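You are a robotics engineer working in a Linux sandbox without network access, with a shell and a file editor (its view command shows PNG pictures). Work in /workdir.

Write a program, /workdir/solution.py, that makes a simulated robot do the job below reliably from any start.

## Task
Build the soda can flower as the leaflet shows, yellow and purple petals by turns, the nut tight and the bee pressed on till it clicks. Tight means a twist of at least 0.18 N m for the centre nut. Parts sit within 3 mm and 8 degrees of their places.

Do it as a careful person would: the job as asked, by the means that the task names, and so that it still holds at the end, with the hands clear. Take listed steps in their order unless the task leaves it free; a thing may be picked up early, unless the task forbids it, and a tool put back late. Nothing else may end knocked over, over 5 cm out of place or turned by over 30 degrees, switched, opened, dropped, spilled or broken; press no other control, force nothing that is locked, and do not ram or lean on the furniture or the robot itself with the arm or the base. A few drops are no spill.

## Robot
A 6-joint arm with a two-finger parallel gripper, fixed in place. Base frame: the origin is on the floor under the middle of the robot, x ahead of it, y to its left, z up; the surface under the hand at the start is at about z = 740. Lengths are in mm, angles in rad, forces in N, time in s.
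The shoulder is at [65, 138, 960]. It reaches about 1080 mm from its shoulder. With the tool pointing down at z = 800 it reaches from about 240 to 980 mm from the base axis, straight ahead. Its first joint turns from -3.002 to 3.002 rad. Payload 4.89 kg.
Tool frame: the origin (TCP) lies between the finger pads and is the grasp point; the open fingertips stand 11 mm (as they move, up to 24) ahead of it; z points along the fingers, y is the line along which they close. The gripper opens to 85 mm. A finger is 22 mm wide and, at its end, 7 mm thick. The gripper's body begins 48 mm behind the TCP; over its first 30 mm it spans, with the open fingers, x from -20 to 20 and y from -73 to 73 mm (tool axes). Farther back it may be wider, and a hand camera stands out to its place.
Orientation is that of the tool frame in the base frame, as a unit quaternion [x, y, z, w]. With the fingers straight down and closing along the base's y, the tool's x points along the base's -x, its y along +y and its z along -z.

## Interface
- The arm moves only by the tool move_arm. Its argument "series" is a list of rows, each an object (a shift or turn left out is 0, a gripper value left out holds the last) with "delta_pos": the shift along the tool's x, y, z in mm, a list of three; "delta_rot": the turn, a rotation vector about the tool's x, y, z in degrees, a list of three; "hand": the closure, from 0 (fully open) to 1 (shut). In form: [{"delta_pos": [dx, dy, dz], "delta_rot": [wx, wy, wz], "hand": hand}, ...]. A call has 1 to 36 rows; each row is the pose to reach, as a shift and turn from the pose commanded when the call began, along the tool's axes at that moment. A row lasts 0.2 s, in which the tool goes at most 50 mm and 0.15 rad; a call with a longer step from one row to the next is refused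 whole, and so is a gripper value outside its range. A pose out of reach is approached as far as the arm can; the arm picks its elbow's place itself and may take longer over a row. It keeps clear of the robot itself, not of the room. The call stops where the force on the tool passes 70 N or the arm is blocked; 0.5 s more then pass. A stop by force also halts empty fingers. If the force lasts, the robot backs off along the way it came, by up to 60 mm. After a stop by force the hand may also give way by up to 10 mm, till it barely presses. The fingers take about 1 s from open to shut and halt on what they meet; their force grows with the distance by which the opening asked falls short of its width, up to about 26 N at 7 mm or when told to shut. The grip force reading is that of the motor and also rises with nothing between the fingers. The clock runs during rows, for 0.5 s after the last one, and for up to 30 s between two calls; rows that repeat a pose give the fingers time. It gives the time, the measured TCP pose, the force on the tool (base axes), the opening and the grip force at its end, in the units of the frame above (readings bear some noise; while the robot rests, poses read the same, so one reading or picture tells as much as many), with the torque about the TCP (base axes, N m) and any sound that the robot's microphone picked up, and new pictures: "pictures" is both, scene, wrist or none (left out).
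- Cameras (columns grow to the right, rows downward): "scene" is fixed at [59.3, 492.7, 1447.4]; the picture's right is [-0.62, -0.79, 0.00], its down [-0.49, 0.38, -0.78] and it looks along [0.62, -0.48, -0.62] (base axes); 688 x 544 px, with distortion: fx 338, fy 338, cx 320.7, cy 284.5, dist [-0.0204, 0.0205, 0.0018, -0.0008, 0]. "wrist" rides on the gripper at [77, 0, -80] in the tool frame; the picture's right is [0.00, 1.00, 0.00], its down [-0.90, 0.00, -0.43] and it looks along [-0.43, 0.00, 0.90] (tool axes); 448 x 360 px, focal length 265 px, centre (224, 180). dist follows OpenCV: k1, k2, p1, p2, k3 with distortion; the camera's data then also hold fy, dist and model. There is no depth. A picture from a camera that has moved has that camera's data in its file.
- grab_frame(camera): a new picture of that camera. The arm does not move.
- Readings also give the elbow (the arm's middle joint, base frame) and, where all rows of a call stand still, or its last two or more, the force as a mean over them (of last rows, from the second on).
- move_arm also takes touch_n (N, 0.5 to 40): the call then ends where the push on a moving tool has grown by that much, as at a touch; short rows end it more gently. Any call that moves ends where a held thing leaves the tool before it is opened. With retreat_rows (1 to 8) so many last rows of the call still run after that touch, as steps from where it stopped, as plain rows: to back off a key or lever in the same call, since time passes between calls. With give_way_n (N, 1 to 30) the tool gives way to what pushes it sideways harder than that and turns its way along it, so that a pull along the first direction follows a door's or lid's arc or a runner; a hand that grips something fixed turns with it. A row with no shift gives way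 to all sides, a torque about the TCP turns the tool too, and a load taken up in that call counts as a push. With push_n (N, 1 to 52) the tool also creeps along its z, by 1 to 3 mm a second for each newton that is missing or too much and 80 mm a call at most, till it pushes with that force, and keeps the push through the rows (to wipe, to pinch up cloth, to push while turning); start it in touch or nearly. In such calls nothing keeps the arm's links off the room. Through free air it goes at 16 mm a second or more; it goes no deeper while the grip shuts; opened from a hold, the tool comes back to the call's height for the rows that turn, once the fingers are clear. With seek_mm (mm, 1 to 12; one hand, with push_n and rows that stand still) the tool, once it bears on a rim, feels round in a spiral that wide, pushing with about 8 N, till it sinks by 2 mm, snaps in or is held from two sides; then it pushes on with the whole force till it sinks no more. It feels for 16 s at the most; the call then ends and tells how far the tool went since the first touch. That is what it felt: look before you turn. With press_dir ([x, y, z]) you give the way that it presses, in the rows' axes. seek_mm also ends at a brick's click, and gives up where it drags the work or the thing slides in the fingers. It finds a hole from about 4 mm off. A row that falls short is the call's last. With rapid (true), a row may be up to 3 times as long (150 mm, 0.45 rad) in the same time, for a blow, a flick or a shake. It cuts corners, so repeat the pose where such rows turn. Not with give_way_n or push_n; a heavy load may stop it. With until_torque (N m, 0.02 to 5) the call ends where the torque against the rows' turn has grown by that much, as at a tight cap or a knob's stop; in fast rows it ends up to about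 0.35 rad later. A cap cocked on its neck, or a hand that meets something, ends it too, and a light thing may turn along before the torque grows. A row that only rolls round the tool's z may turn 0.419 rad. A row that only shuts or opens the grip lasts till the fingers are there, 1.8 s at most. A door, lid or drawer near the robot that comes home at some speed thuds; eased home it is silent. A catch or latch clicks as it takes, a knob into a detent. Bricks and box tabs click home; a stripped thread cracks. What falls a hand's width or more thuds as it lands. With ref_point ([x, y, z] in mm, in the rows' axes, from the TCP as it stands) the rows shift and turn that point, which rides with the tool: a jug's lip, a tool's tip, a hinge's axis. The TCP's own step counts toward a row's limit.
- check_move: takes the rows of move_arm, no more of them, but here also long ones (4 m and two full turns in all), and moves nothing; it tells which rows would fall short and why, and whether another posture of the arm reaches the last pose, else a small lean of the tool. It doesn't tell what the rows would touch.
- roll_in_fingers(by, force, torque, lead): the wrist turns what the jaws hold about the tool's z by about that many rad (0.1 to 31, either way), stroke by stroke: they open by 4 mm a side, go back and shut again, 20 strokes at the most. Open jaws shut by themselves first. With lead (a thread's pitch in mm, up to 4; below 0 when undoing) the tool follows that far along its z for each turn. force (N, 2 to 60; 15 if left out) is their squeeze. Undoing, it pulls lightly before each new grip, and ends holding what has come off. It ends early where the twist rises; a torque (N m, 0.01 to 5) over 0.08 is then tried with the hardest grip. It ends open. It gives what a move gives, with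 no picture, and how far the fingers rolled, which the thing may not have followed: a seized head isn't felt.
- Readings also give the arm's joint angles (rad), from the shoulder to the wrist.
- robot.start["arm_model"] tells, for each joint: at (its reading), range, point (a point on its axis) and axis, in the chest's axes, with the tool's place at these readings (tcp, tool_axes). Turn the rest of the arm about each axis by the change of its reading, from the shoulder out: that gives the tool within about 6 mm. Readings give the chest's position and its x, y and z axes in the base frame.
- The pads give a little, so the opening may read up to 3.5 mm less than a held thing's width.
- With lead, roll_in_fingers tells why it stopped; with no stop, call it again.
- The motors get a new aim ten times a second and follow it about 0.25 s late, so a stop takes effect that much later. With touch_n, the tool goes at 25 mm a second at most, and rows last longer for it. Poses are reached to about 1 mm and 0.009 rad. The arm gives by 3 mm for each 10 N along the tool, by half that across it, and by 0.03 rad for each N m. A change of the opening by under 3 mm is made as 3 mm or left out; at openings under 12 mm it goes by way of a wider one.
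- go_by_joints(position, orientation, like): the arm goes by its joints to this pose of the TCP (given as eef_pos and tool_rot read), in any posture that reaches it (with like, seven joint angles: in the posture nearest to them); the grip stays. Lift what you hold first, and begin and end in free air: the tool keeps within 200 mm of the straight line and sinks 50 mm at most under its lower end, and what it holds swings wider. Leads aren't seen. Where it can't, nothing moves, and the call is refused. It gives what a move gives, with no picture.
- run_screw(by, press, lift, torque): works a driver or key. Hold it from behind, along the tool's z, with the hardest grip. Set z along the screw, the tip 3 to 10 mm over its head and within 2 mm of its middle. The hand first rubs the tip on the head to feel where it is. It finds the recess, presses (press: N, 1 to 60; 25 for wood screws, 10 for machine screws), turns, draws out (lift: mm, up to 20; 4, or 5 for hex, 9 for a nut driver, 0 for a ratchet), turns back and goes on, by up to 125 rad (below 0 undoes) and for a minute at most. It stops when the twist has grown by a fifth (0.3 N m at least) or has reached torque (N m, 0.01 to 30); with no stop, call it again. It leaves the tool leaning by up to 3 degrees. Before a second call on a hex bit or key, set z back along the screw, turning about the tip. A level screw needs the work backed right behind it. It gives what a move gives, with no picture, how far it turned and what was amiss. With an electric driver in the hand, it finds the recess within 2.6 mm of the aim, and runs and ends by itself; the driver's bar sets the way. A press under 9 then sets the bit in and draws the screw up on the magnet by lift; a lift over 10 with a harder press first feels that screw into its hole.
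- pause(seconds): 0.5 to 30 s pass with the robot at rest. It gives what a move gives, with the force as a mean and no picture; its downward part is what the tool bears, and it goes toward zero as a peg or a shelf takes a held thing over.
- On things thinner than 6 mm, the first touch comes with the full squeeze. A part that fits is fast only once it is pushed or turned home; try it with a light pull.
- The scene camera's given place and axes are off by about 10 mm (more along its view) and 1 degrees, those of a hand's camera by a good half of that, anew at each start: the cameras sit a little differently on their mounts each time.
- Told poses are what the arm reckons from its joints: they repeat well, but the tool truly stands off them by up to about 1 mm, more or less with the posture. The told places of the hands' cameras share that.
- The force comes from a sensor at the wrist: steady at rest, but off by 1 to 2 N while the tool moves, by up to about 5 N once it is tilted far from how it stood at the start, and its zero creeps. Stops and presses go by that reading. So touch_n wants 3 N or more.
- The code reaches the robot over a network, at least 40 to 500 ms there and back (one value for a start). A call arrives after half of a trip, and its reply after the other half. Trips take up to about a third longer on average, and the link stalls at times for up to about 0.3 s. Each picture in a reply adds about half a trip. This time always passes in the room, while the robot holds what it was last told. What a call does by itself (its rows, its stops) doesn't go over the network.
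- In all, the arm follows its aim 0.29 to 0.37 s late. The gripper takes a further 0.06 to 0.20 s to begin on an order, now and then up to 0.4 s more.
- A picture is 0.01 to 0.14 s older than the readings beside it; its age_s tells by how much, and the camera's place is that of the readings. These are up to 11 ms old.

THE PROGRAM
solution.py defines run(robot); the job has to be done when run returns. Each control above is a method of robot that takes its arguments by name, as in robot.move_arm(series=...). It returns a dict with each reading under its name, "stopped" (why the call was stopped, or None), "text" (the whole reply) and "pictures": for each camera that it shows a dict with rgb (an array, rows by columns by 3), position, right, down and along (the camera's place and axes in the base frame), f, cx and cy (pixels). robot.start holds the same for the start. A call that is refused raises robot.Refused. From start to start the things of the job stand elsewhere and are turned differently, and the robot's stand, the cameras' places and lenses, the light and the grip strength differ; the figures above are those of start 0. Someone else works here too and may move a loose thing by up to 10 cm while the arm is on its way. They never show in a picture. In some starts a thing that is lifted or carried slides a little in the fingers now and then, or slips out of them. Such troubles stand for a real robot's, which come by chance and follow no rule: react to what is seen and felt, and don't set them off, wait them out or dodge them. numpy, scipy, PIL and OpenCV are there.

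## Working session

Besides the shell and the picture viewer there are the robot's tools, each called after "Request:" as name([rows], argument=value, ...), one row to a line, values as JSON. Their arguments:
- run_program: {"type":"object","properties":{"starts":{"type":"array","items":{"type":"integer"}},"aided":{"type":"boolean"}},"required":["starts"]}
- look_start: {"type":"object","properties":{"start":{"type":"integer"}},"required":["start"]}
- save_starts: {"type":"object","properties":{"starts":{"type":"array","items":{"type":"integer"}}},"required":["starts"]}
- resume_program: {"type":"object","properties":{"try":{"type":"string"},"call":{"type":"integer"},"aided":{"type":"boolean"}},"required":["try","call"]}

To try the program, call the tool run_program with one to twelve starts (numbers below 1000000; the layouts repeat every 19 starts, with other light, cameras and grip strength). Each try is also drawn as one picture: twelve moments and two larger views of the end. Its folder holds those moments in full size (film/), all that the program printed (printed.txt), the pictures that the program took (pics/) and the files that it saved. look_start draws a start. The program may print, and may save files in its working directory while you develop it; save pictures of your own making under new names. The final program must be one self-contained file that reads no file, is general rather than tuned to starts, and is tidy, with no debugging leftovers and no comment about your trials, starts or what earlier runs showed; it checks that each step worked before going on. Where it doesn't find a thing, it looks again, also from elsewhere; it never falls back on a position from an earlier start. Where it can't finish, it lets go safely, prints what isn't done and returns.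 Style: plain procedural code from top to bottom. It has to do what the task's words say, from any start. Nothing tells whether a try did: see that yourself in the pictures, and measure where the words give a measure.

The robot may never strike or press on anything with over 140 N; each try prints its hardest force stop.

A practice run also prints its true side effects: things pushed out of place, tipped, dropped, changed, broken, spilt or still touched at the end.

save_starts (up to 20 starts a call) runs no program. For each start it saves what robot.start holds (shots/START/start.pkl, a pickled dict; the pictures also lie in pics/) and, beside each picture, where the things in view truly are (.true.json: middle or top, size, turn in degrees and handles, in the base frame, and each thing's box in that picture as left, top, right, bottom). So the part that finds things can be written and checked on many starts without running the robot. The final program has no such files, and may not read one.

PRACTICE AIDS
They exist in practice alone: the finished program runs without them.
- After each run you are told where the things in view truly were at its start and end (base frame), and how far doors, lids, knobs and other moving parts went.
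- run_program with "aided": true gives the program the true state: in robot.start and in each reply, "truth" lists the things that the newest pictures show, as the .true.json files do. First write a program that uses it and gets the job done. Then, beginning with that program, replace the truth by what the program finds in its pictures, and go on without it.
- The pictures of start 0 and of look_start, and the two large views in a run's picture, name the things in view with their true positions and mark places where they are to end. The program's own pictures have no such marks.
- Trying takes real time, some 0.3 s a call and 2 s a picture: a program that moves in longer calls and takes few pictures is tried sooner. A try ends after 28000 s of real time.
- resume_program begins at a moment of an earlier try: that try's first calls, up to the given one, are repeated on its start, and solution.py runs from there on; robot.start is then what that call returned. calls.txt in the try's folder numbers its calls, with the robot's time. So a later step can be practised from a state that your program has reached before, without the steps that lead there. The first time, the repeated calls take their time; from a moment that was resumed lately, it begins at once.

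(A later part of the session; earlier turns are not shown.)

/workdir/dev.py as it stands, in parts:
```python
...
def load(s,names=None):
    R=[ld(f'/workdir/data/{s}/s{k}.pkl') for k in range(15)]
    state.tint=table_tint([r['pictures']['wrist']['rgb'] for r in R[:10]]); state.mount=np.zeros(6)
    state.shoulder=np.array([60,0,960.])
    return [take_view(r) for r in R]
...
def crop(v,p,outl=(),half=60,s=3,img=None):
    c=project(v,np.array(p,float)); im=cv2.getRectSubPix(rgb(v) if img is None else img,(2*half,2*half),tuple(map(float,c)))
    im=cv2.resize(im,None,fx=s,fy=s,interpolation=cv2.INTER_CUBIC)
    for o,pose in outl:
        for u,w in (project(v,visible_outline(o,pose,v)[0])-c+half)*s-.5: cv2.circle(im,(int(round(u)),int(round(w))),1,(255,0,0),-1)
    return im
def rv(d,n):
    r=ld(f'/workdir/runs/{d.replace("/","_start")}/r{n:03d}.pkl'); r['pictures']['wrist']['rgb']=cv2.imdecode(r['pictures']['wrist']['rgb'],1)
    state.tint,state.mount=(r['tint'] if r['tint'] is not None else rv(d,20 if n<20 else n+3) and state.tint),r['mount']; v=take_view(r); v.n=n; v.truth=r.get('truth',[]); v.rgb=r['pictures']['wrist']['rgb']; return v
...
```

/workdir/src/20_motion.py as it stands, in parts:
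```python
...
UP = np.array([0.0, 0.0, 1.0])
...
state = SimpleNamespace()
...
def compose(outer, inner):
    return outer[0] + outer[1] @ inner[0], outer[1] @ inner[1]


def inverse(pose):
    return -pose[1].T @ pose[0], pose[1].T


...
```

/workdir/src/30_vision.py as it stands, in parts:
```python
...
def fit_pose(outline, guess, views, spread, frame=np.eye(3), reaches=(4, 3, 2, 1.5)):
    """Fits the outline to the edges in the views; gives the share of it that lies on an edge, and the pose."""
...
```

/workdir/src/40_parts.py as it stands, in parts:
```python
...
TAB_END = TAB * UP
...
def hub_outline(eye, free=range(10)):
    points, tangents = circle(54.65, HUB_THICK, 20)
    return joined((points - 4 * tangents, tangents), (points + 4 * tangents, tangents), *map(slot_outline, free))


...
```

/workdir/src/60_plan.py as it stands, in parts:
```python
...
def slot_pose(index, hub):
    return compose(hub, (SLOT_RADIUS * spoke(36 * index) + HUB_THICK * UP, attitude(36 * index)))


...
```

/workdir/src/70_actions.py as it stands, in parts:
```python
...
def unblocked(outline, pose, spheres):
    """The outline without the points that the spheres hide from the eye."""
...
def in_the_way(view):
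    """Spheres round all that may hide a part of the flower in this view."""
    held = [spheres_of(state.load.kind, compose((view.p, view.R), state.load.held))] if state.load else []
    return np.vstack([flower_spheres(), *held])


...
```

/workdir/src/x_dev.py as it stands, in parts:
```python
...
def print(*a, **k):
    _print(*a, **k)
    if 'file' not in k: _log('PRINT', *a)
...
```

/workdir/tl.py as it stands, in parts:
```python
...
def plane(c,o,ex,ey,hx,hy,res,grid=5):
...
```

```bash
cd /workdir; cat > t49.py <<'E'
from dev import *
ims=[]
for s,k in ((0,2),(4,0),(13,0),(29,0),(44,0),(53,0)):
    c=pickle.load(open(f'runs/038_start{s}/cyc.pkl','rb'))[k]
    v=rv(f'038/{s}',c['A']); seat=slot_pose(c['index'],c['hub'])
    ims.append(crop(v,seat[0]+6*UP,half=36,s=6,img=v.rgb))
cv2.imwrite('v/a.png',np.vstack([np.hstack(ims[:3]),np.hstack(ims[3:])])[...,::-1])
cv2.imwrite('v/b.png',cv2.resize(v.rgb,None,fx=2,fy=2,interpolation=cv2.INTER_CUBIC)[...,::-1])
E
python3 t49.py
```

```text
(no output)
```

View /workdir/v/a.png

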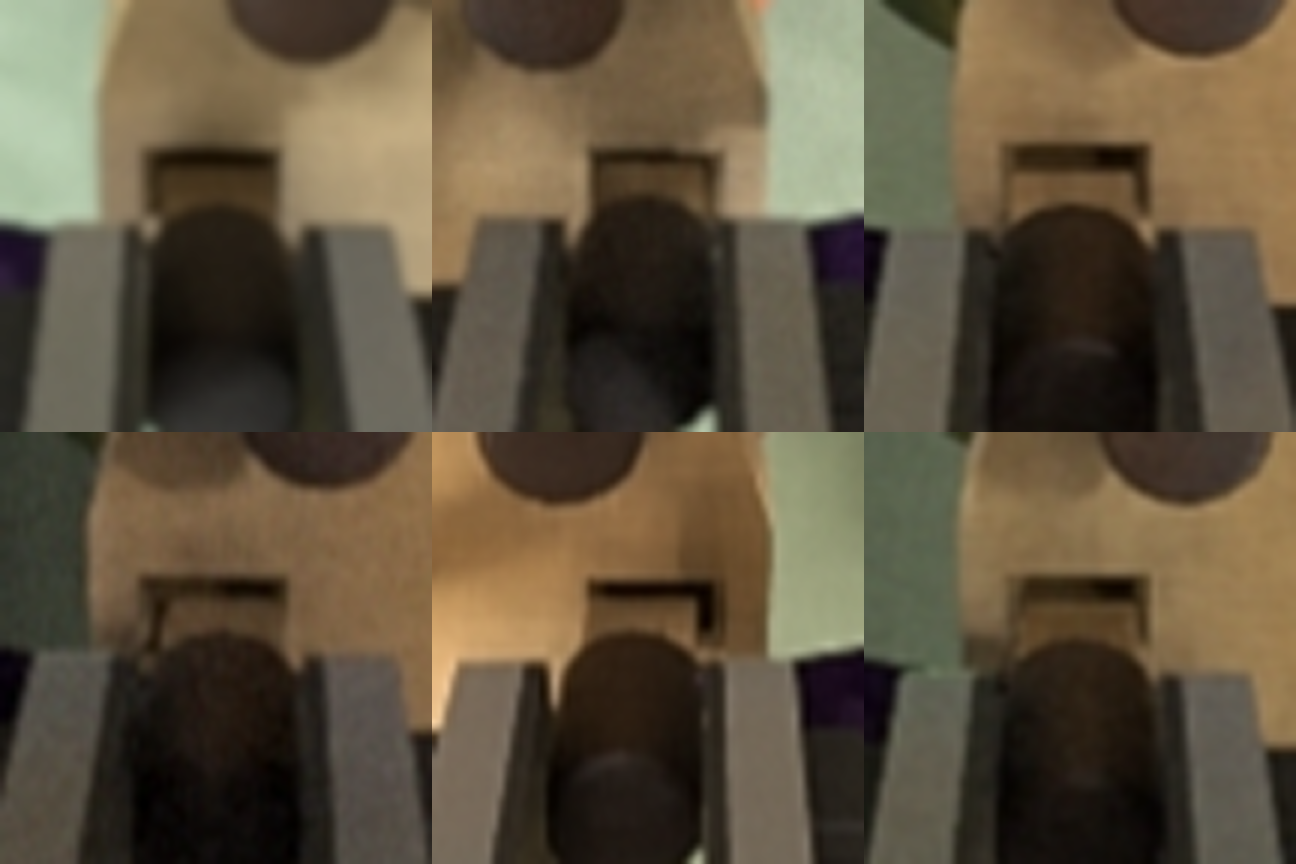

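View /workdir/v/b.png

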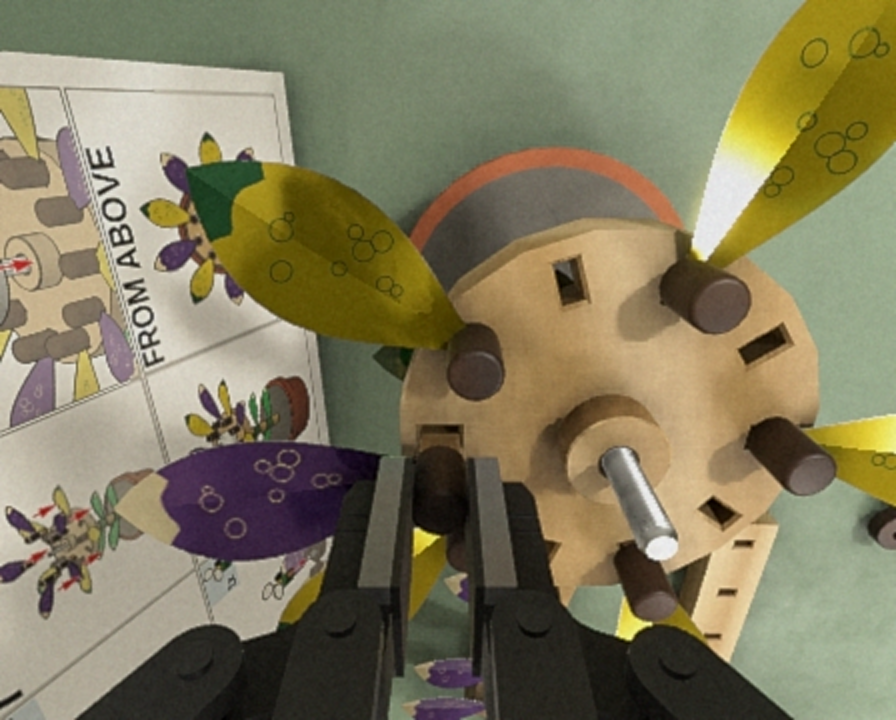

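```bash
cd /workdir && cat > t50.py <<'E'
from dev import *
out=[]
for d in sorted(glob.glob('runs/038_start*')):
    try: cyc=pickle.load(open(d+'/cyc.pkl','rb'))
    except Exception: continue
    S=d.split('start')[1]
    for k,c in enumerate(cyc):
        V={n:rv('038/'+S,c[n]) for n in 'ABC'}
        P={n:[(int(t['yaw']),int(t['centre'][2]),int(t['tilt'])) for t in V[n].truth if 'yellow' in t['name'] and t['centre'][2]>780] for n in V}
        if not c['ok'] or not all(892<=z<=896 and t<=7 for n in 'AC' for y,z,t in P[n]) or len(P['A'])!=len(P['C']): continue
        state.built=c['built']; state.stand=c['stand']; state.load=SimpleNamespace(kind='purple',held=c['held'])
        hub=c['hub']; seat=slot_pose(c['index'],hub); F={}
        free=[i for i in range(10) if i not in c['built']]
        for n in 'AC':
            sp=in_the_way(V[n]); sp=sp[sp[:,2]>hub[0][2]+9]
            o=unblocked(lambda e:hub_outline(e,free),hub,sp)
            F[n]=fit_pose(o,hub,[V[n]],[2,2,0.01,0.01,0.01,3],reaches=(4,3,2,1.5))
        dl=(slot_pose(c['index'],F['C'][1])[0]-slot_pose(c['index'],F['A'][1])[0])@seat[1]
        a=(slot_pose(c['index'],F['A'][1])[0]-seat[0])@seat[1]
        tip={n:(lambda rel:rel[0]+rel[1]@TAB_END)(compose(inverse(seat),compose((V[n].p,V[n].R),c['held']))) for n in 'ABC'}
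        side=np.sign(c['held'][1][0,1])
        out.append(dict(S=S,k=k,dr=c['dr'],dt=c['dt'],tip=tip,dl=dl,a=a,side=side,sh=(F['A'][0],F['C'][0]),index=c['index']))
        print(S,k,'s%d %+d'%(c['index'],side),'cmd',c['dr'],c['dt'],'tipA %5.2f %5.2f B %5.2f %5.2f'%(*tip['A'][:2],*tip['B'][:2]),'| moved %5.2f %5.2f | A-fit %5.2f %5.2f'%(*dl[:2],*a[:2]),'%.2f'%F['A'][0])
pickle.dump(out,open('t50.pkl','wb'))
E
python3 t50.py
```

```text
0 0 s7 -1 cmd 0 -0.9 tipA -0.20 -0.94 B -0.13 -0.76 | moved  0.14 -0.25 | A-fit -0.16 -0.01 0.94
0 1 s5 -1 cmd 0 -0.9 tipA -0.12 -0.90 B -0.06 -0.69 | moved  0.06  0.17 | A-fit -0.10 -0.16 0.82
0 2 s3 -1 cmd 0 0 tipA -0.08 -0.23 B  0.00 -0.17 | moved  0.00 -0.03 | A-fit  0.33  0.26 0.80
0 11 s7 -1 cmd 0.9 0 tipA  0.92  0.13 B  0.53  0.27 | moved  0.24  0.28 | A-fit  0.07  0.20 0.92
0 12 s7 -1 cmd 0 0.55 tipA  0.14  0.45 B  0.16  0.77 | moved -0.07  0.77 | A-fit  0.16  0.02 0.92
0 13 s7 -1 cmd 0 0 tipA  0.10  0.06 B  0.35  0.36 | moved  0.29  0.29 | A-fit -0.02  0.05 0.89
0 14 s9 -1 cmd 0 0 tipA -0.12  0.00 B -0.32 -0.18 | moved -0.77  0.12 | A-fit  0.16  0.08 0.95
0 15 s5 -1 cmd 0.9 0 tipA  0.77  0.39 B  0.69  0.73 | moved  0.10  0.36 | A-fit  0.26  0.13 0.85
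0 16 s9 -1 cmd 0 0.55 tipA -0.09  0.45 B -0.28  0.48 | moved -0.37  0.56 | A-fit -0.01  0.03 0.88
0 17 s5 -1 cmd 0 0 tipA  0.03  0.13 B -0.12  0.40 | moved -0.05  0.06 | A-fit  0.11  0.05 0.77
0 18 s7 -1 cmd 0 0.55 tipA  0.05  0.76 B -0.02  1.11 | moved -0.18  1.24 | A-fit -0.05  0.08 0.94
0 19 s7 -1 cmd 0 0.9 tipA  0.21  1.09 B  0.06  1.26 | moved -0.08  1.41 | A-fit -0.03 -0.15 0.89
0 21 s5 -1 cmd 0.9 0 tipA  1.27  0.28 B  0.67  0.18 | moved -0.41  0.38 | A-fit  0.23  0.01 0.88
13 0 s9 -1 cmd 0.9 0 tipA  0.87  0.13 B  1.07  0.14 | moved  0.16  0.05 | A-fit  0.00  0.08 0.92
13 2 s3 -1 cmd 0.9 0 tipA  0.76  0.09 B  0.97  0.16 | moved  0.43 -0.11 | A-fit  0.02  0.29 0.94
13 3 s5 -1 cmd 0 -0.55 tipA -0.07 -0.44 B -0.08 -0.22 | moved -0.13 -0.89 | A-fit  0.04  0.10 0.92
13 4 s5 -1 cmd 0 0.55 tipA -0.11  0.51 B -0.29  0.37 | moved -0.14  0.04 | A-fit  0.13  0.14 0.92
13 5 s1 -1 cmd 0 0 tipA -0.13 -0.05 B  0.13 -0.13 | moved  0.04 -0.21 | A-fit -0.23  0.14 0.91
13 6 s5 -1 cmd 0 0.9 tipA  0.07  0.69 B  0.07  0.68 | moved -0.04  0.29 | A-fit  0.20 -0.01 0.91
13 7 s5 -1 cmd 0 0.55 tipA -0.14  0.71 B -0.35  0.92 | moved  0.05  0.21 | A-fit  0.09 -0.02 0.91
13 8 s9 -1 cmd 0.9 0 tipA  0.91 -0.04 B  0.87  0.16 | moved  0.11  0.22 | A-fit -0.04  0.05 0.91
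13 9 s5 -1 cmd 0 -0.55 tipA  0.06 -0.78 B -0.09 -0.59 | moved -0.38 -1.16 | A-fit  0.27 -0.04 0.92
13 10 s7 -1 cmd 0 0.55 tipA -0.20  0.63 B  0.06  1.01 | moved -0.03  0.42 | A-fit  0.10 -0.04 0.91
13 11 s7 -1 cmd 0 0.55 tipA -0.25  0.69 B -0.14  0.77 | moved  0.06  0.17 | A-fit -0.25  0.17 0.95
31 1 s3 -1 cmd 0.9 0 tipA  0.84  0.04 B  0.65  0.34 | moved  0.08  0.20 | A-fit  0.23 -0.00 0.94
31 2 s7 -1 cmd 0 0 tipA  0.14  0.04 B -0.08  0.10 | moved -0.25  0.24 | A-fit  0.21  0.01 0.88
31 4 s7 -1 cmd 0 0.9 tipA  0.01  1.11 B  0.04  1.53 | moved -1.07  0.99 | A-fit  0.19 -0.21 0.88
4 1 s3 +1 cmd 0 0 tipA -0.02  0.11 B -0.16 -0.03 | moved -0.13 -0.25 | A-fit  0.37 -0.22 0.94
4 3 s1 +1 cmd 0 0 tipA  0.11  0.01 B -0.05 -0.06 | moved -0.27  0.10 | A-fit  0.40  0.02 0.94
4 4 s9 +1 cmd 0 0 tipA -0.02  0.11 B  0.10  0.01 | moved -0.08  0.10 | A-fit -0.04  0.24 0.92
4 5 s9 +1 cmd -0.9 0 tipA -0.96  0.14 B -0.30 -0.14 | moved -0.15  0.55 | A-fit  0.07  0.19 0.95
4 6 s7 +1 cmd 0 0 tipA  0.08  0.30 B  0.22  0.38 | moved  0.09  0.60 | A-fit -0.00 -0.30 0.91
4 7 s7 +1 cmd 0.9 0 tipA  0.90  0.15 B  1.00  0.53 | moved  0.27  0.36 | A-fit  0.13 -0.11 0.91
4 8 s7 +1 cmd 0 0.55 tipA  0.14  0.75 B  0.62  1.05 | moved  0.27  0.79 | A-fit -0.19 -0.23 0.94
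4 9 s7 +1 cmd 0 0 tipA  0.07 -0.00 B  0.09  0.40 | moved  0.06  0.51 | A-fit  0.06 -0.32 0.91
4 13 s9 +1 cmd 0 0.9 tipA  0.21  1.03 B  0.20  1.21 | moved  0.06  0.36 | A-fit  0.21  0.33 0.90
4 14 s9 +1 cmd 0 0.55 tipA -0.18  0.53 B  0.02  0.73 | moved  0.30  0.21 | A-fit  0.18  0.24 0.91
4 15 s1 +1 cmd 0.9 0 tipA  1.11 -0.12 B  0.92 -0.17 | moved  0.40  0.21 | A-fit  0.12 -0.21 0.95
4 17 s9 +1 cmd 0 0 tipA -0.21 -0.01 B -0.20 -0.30 | moved -0.32 -0.45 | A-fit  0.45  0.38 0.91
4 18 s1 +1 cmd 0 -0.55 tipA  0.05 -0.42 B  0.20 -0.58 | moved  0.03 -0.28 | A-fit  0.03 -0.05 0.94
4 19 s5 +1 cmd 0 0 tipA -0.08  0.14 B -0.03  0.21 | moved  0.14  0.01 | A-fit -0.09  0.23 0.92
4 20 s1 +1 cmd 0.9 0 tipA  1.03  0.06 B  0.73  0.29 | moved  0.46  0.34 | A-fit  0.04 -0.23 0.97
4 21 s7 +1 cmd 0 0.55 tipA -0.23  0.57 B -0.29  0.28 | moved  0.29 -0.08 | A-fit  0.09  0.26 0.91
44 4 s1 +1 cmd 0 0.55 tipA  0.11  0.71 B  0.09  0.31 | moved  0.03 -0.04 | A-fit -0.10  0.49 0.95
44 7 s1 +1 cmd 0 0.9 tipA -0.07  0.87 B -0.40  0.69 | moved -0.70 -0.52 | A-fit -0.25  0.18 0.95
44 8 s3 +1 cmd 0 0 tipA  0.20 -0.00 B -0.21 -0.01 | moved -0.79 -0.01 | A-fit  0.14 -0.27 0.92
44 9 s9 +1 cmd 0 0.55 tipA -0.21  0.48 B  0.08  0.90 | moved -0.70  0.28 | A-fit  0.24 -0.21 0.95
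53 0 s9 -1 cmd 0 0 tipA -0.03  0.11 B  0.16  0.21 | moved -0.18  0.07 | A-fit  0.01 -0.07 0.93
53 3 s7 -1 cmd 0 0.9 tipA -0.03  0.78 B -0.01  0.56 | moved  0.09  0.54 | A-fit -0.07  0.36 0.90
53 6 s5 -1 cmd 0 -0.9 tipA  0.13 -0.87 B -0.03 -0.75 | moved -0.20 -0.69 | A-fit  0.24  0.13 0.86
53 7 s5 -1 cmd 0 -0.9 tipA  0.20 -0.91 B -0.22 -0.82 | moved -0.02 -0.18 | A-fit  0.37 -0.22 0.95
53 8 s9 -1 cmd 0 0.55 tipA  0.01  0.33 B -0.10  0.23 | moved -1.22  0.78 | A-fit  0.65  0.06 0.93
53 9 s7 -1 cmd 0 0 tipA  0.07 -0.03 B  0.34 -0.13 | moved -0.45  0.24 | A-fit  0.64  0.12 0.89
53 10 s5 -1 cmd 0 0 tipA -0.17  0.27 B -0.11  0.34 | moved  0.20  1.05 | A-fit -0.26  0.24 0.82
53 11 s5 -1 cmd 0 0 tipA  0.31  0.10 B -0.08  0.40 | moved  0.16  0.62 | A-fit -0.03  0.45 0.84
53 12 s7 -1 cmd -0.9 0 tipA -0.65  0.01 B -0.22 -0.09 | moved -0.18 -0.11 | A-fit  0.45  0.35 0.88
53 13 s3 -1 cmd 0 -0.55 tipA -0.26 -0.48 B -0.20 -0.56 | moved  0.06 -0.15 | A-fit -0.06  0.24 0.83
53 14 s5 -1 cmd 0 0 tipA  0.26  0.01 B -0.02 -0.16 | moved -0.08  0.05 | A-fit  0.10  0.59 0.85
53 15 s7 -1 cmd 0.9 0 tipA  1.05  0.02 B  0.82  0.00 | moved  0.05  0.27 | A-fit  0.32  0.02 0.89
53 16 s5 -1 cmd 0 0.9 tipA  0.07  0.72 B  0.42  0.54 | moved  0.49  1.50 | A-fit -0.15  0.13 0.79
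53 17 s3 -1 cmd 0 0.9 tipA -0.17  1.01 B  0.03  1.10 | moved  0.17  1.94 | A-fit  0.18 -0.19 0.85
53 18 s9 -1 cmd 0 0 tipA -0.02  0.10 B  0.00  0.21 | moved  0.03  0.50 | A-fit  0.08  0.06 0.93
53 19 s7 -1 cmd 0 0 tipA  0.40 -0.16 B  0.21 -0.30 | moved -0.08  0.65 | A-fit  0.31 -0.25 0.94
53 21 s9 -1 cmd 0 -0.9 tipA -0.24 -0.79 B  0.05 -0.95 | moved  0.32 -0.06 | A-fit -0.06 -0.24 0.95
```

```bash
cd /workdir
for r in 035_start39 035_start54 037_start4 035_start49; do echo == $r; awk '/STEP dome/{f=1} f' runs/$r/log.txt | grep -E "STEP|thud|roll|POLL|snap" | cut -c1-210 | tail -14; done
```

```text
== 035_start39
STEP dome dome #435
   POLL up 948.9 y45:894/5 y-171:894/5 y117:894/5 y-27:894/5 y-99:894/5 p-63:894/5 p81:894/5 [([757.0, 25.0, 892.0], 117.0, 0)]
STEP nut nut #452
    #468 1045s roll  (756.5 24.8 938.5) (-161 -0 1) F (0.4 -1.1 0.4) g 38.8  
    #469 1110s roll  (757.1 24.7 935.9) (-161 -0 0) F (0.6 -1.0 0.0) g 38.8  
    #470 1146s roll  (757.6 25.1 936.0) (-22 0 -0) F (0.1 0.1 -0.8) g 38.8  the twist at the wrist rose to the torque asked for
STEP bee bee #471
    #490 1181s move  (757.2 25.7 958.1) (-24 -0 -0) F (-0.2 -2.3 10.1) g 47.6   heard: snap
   POLL up 1185.4 y41:894/5 y-175:894/5 y105:922/39 y-31:894/5 y-103:894/5 p-67:895/17 p77:894/5 [([757.0, 26.0, 893.0], 113.0, 0)]
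== 035_start54
STEP dome dome #396
   POLL up 955.7 y-126:894/5 y90:894/5 y18:894/5 y-54:896/10 y162:894/5 p-90:894/5 p54:894/5 p-161:894/17 [([619.0, -228.0, 892.0], 162.0, 0)]
STEP nut nut #415
    #448 1081s roll  (618.1 -228.0 935.7) (169 -1 -1) F (-0.2 0.2 -0.2) g 38.7  
    #449 1145s roll  (618.4 -228.1 932.7) (169 -1 -1) F (0.5 -1.2 0.0) g 38.7  
    #450 1179s roll  (618.2 -228.3 933.5) (-53 1 0) F (0.6 -0.9 -0.2) g 39.0  the twist at the wrist rose to the torque asked for heard: thud
STEP bee bee #451
    #469 1216s move  (618.2 -228.1 958.1) (-50 -0 -0) F (0.0 -1.5 10.6) g 47.7   heard: snap
   POLL up 1220.8 y-166:924/48 y61:894/5 y-11:894/5 y-142:914/90 y133:894/5 p-119:896/2 p25:894/5 p169:894/5 [([619.0, -229.0, 893.0], 133.0, 0)]
== 037_start4
STEP dome dome #579
   POLL up 1305.5 y37:895/1 y-34:894/5 y-178:894/5 y-106:894/5 y110:894/5 p-70:894/5 p146:894/5 [([692.0, -144.0, 892.0], 110.0, 0)]
STEP nut nut #596
    #611 1402s roll  (692.8 -143.8 938.0) (-180 -0 -0) F (0.7 0.9 0.0) g 38.7  
    #612 1468s roll  (692.4 -144.0 934.5) (-180 0 -1) F (0.7 0.2 -1.3) g 38.7  
    #613 1504s roll  (692.6 -144.1 933.5) (-31 1 1) F (0.6 0.5 -0.5) g 38.7  the twist at the wrist rose to the torque asked for
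STEP bee bee #614
    #630 1537s move  (692.1 -143.2 958.7) (-40 -0 0) F (1.8 -0.2 9.2) g 47.7   heard: snap
   POLL up 1542.1 y-36:894/5 y-180:894/5 y-108:894/5 y108:894/5 p-72:894/5 p144:894/5 [([692.0, -144.0, 893.0], 108.0, 0)]
== 035_start49
STEP dome dome #474
   POLL up 1067.1 y129:894/5 y-159:894/5 y-15:894/5 y57:894/5 y-87:894/5 p165:894/5 p21:894/5 [([475.0, -98.0, 892.0], -51.0, 0)]
STEP nut nut #492
    #508 1160s roll  (475.6 -98.5 938.6) (-180 -1 -0) F (0.6 0.6 0.2) g 41.2  
    #509 1223s roll  (475.2 -98.5 935.4) (-180 -1 -1) F (0.6 0.2 0.1) g 39.1  
    #510 1257s roll  (475.9 -98.9 935.3) (-29 1 0) F (1.2 0.2 0.8) g 39.1  the twist at the wrist rose to the torque asked for
STEP bee bee #511
    #540 1308s move  (474.7 -97.8 957.8) (-53 0 0) F (-1.8 1.7 14.1) g 47.7   heard: snap
   POLL up 1311.7 y129:894/5 y-159:894/5 y-15:894/5 y57:894/5 y-87:894/5 p165:894/5 p21:894/5 [([475.0, -98.0, 893.0], -51.0, 0)]
```

```bash
cd /workdir && cat build.sh && wc -l src/*.py && cat src/10_head.py src/20_motion.py
```

```text
#!/bin/bash
cd /workdir; cat src/[0-9]*.py > solution.py; [ "$1" = dev ] && cat src/x_dev.py >> solution.py; python3 -c "import ast;ast.parse(open('solution.py').read())"; wc -l solution.py
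    14 src/10_head.py
   208 src/20_motion.py
   208 src/30_vision.py
   268 src/40_parts.py
   129 src/50_survey.py
   255 src/60_plan.py
   445 src/70_actions.py
    97 src/80_run.py
    22 src/exp_survey.py
    14 src/exp_util.py
    78 src/x_dev.py
    46 src/x_exp1.py
    23 src/x_exp2.py
    26 src/x_exp3.py
    13 src/x_exp4.py
    29 src/x_exp5.py
    14 src/x_exp6.py
    27 src/x_exp7.py
    37 src/x_exp8.py
    26 src/x_res.py
    37 src/x_res2.py
    50 src/x_res3.py
    37 src/x_res4.py
  2103 total
"""Builds the soda can flower with one arm and its wrist camera.

Lengths are in mm, angles in degrees unless a name says otherwise. A pose is a
pair (position, rotation matrix) in the base frame.
"""
from types import SimpleNamespace

import cv2
import numpy as np
from scipy.optimize import least_squares
from scipy.spatial import cKDTree
from scipy.spatial.distance import cdist
from scipy.spatial.transform import Rotation

# ---------------------------------------------------------------- geometry

UP = np.array([0.0, 0.0, 1.0])
TOOL_DOWN = np.diag([-1.0, 1.0, -1.0])
CAMERA_AT = np.array([77.0, 0.0, -80.0])
CAMERA_AXES = np.array([[0.0, 1.0, 0.0], [-0.9028, 0.0, -0.43], [-0.43, 0.0, 0.9028]]).T

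state = SimpleNamespace()


class Stuck(Exception):
    """The job cannot go on."""


class Setback(Exception):
    """A step did not work, or a thing is not where it was; a new look round may help."""


def unit(v):
    return v / (np.linalg.norm(v, axis=-1, keepdims=True) + 1e-12)


def wrap(angle, period=360.0):
    return (angle + period / 2) % period - period / 2


def turn(vector):
    """Rotation matrix of a rotation vector in degrees."""
    return Rotation.from_rotvec(np.radians(vector)).as_matrix()


def heading(v):
    return np.degrees(np.arctan2(v[1], v[0]))


def spoke(angle):
    """Level unit vectors at these headings."""
    a = np.radians(angle)
    return np.stack([np.cos(a), np.sin(a), 0.0 * a], -1)


def angle_between(a, b):
    return np.degrees(np.arccos(np.clip(unit(a) @ unit(b), -1, 1)))


def level(point, z):
    return np.array([point[0], point[1], z], float)


def apart(a, b):
    return np.hypot(a[0] - b[0], a[1] - b[1])


def attitude(yaw, pitch=0.0, roll=0.0):
    return turn([0, 0, yaw]) @ turn([0, pitch, 0]) @ turn([roll, 0, 0])


def compose(outer, inner):
    return outer[0] + outer[1] @ inner[0], outer[1] @ inner[1]


def inverse(pose):
    return -pose[1].T @ pose[0], pose[1].T


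def shifted(pose, shift):
    return pose[0] + shift, pose[1]


def backed(pose, distance):
    """The tool pose drawn back along its fingers."""
    return shifted(pose, -distance * pose[1][:, 2])


def swing(a, b):
    """The angle between two orientations."""
    return np.degrees(np.arccos(np.clip((np.trace(a.T @ b) - 1) / 2, -1, 1)))


def downward(yaw=0.0, pitch=0.0):
    """Tool pointing down; its camera looks along the heading yaw, raised by pitch."""
    return attitude(yaw, -pitch) @ TOOL_DOWN


def fingertip(gap):
    """How far the fingertips stand ahead of the TCP at this opening."""
    return np.interp(gap, [0, 14, 26, 43, 60, 85], [24.0, 24.1, 23.7, 22.2, 19.0, 11.0])


# ---------------------------------------------------------------- arm

def arm_posture(p, R):
    """First and last joint angle, spare reach (none if the arm would meet itself), and points along the wrist and forearm."""
    centre = p - 242 * R[:, 2]
    out = centre - state.shoulder
    first = heading(out) - np.degrees(np.arcsin(min(1.0, 133.5 / np.hypot(out[0], out[1]))))
    side = spoke(first + 90)
    inward = unit(np.cross(side, R[:, 2]))
    last = np.degrees(np.arctan2(np.cross(inward, R[:, 0]) @ R[:, 2], inward @ R[:, 0]))
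    knuckle = centre + 100 * inward
    forearm_end = knuckle - 133.5 * side
    span = np.linalg.norm(forearm_end - state.shoulder)
    links = np.array([centre, knuckle, knuckle - 70 * side, forearm_end])
    folded = min(span, np.hypot(out[0], out[1])) < 190 or abs(R[:, 2] @ side) > 0.87
    return first, last, -np.inf if folded else 812 - span, links


def lean_and_yaw(p, R):
    """Splits an orientation into a lean from the vertical and a yaw that the last joint can follow."""
    axis = np.cross(-UP, R[:, 2])
    lean = unit(axis) * angle_between(-UP, R[:, 2])
    yaw = heading((turn(-lean) @ R @ TOOL_DOWN)[:, 0])
    first, last, _, _ = arm_posture(p, R)
    return lean, first - last + wrap(yaw - first + last)


def poses_between(start, end, step=45.0):
    (p0, R0), (p1, R1) = start, end
    lean0, yaw0 = lean_and_yaw(p0, R0)
    lean1, yaw1 = lean_and_yaw(p1, R1)
    sweep = np.linalg.norm(lean1 - lean0) + abs(yaw1 - yaw0)
    count = int(max(1, np.ceil(np.linalg.norm(p1 - p0) / step), np.ceil(sweep / 7.8)))
    return [(p0 + s * (p1 - p0), turn(lean0 + s * (lean1 - lean0)) @ downward(yaw0 + s * (yaw1 - yaw0)))
            for s in np.arange(1, count + 1) / count]


def tool_pose():
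    return np.array(state.reply["eef_pos"], float), Rotation.from_quat(state.reply["tool_rot"]).as_matrix()


def finger_gap():
    return state.reply["finger_gap"]


def take_reply(reply, aim=None):
    """Keeps the reply and follows the commanded pose, which the rows are counted from."""
    state.reply = reply
    p, R = tool_pose()
    if aim is None or reply["stopped"] or np.linalg.norm(p - aim[0]) > 2.5:
        state.aim = (p, R)
    else:
        drift = Rotation.from_matrix(R @ aim[1].T).as_rotvec(degrees=True)
        state.aim = (aim[0] + 0.3 * (p - aim[0]), turn(0.3 * drift) @ aim[1])
    return reply


def run_poses(poses, gap=None, look=False, **options):
    """Drives through the poses; tells whether the arm got to the end."""
    for begin in range(0, len(poses), 36):
        p0, R0 = state.aim
        part = poses[begin:begin + 36]
        rows = [{"delta_pos": (R0.T @ (p - p0)).tolist(),
                 "delta_rot": Rotation.from_matrix(R0.T @ R).as_rotvec(degrees=True).tolist()} for p, R in part]
        if gap is not None:
            for row in rows:
                row["hand"] = float(np.clip(1 - gap / 85, 0, 1))
        pictures = "wrist" if look and begin + 36 >= len(poses) else "none"
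        reply = take_reply(state.robot.move_arm(series=rows, pictures=pictures, **options), part[-1])
        if state.load and "left the tool" in (reply["stopped"] or ""):
            raise Setback("the " + state.load.kind + " slipped out of the fingers")
        if reply["stopped"] or np.linalg.norm(tool_pose()[0] - part[-1][0]) > 8:
            return False
    return True


def move(pose, step=45.0, **options):
    """Straight move of the TCP."""
    poses = poses_between(state.aim, pose, step)
    return run_poses(poses + poses[-1:], **options)


def feel(pose, step=4.5, force=4):
    """Slow straight move that ends at a touch; tells whether it met nothing."""
    return run_poses(poses_between(state.aim, pose, step), touch_n=force)


def hover(pose, point, slack=0.15):
    """Brings a point that rides with the tool exactly over its place at this tool pose; gives how high over it it ends.

    The joints stick, so the tool comes down the same way again and again until it stands true.
    """
    side, goal = spoke(heading(pose[0]) + 45), pose[0] + pose[1] @ point
    move(shifted(pose, 6 * UP), step=12)
    correction = -6 * UP
    for attempt in range(16):
        run_poses([shifted(state.aim, correction + shift) for shift in (6 * UP + 4.5 * side, 6 * UP, 3 * UP, 0, 0)])
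        error = compose(tool_pose(), (point, np.eye(3)))[0] - goal
        if np.hypot(error[0], error[1]) < slack * (1 + attempt / 12):
            break
        correction = -0.65 * error
    return error[2]


def sink(depth, force):
    """Goes straight down in short steps; tells whether it got that deep with less than this force."""
    rest, count = np.array(state.reply["wrist_force"]), int(np.ceil(depth / 2.2))
    for _ in range(count):
        run_poses([shifted(state.aim, -depth / count * UP)] * 2)
        if np.linalg.norm(state.reply["wrist_force"] - rest) > force:
            return False
    return True


def set_gap(gap, look=False):
    run_poses([state.aim], gap=gap, look=look)
    return finger_gap()
```

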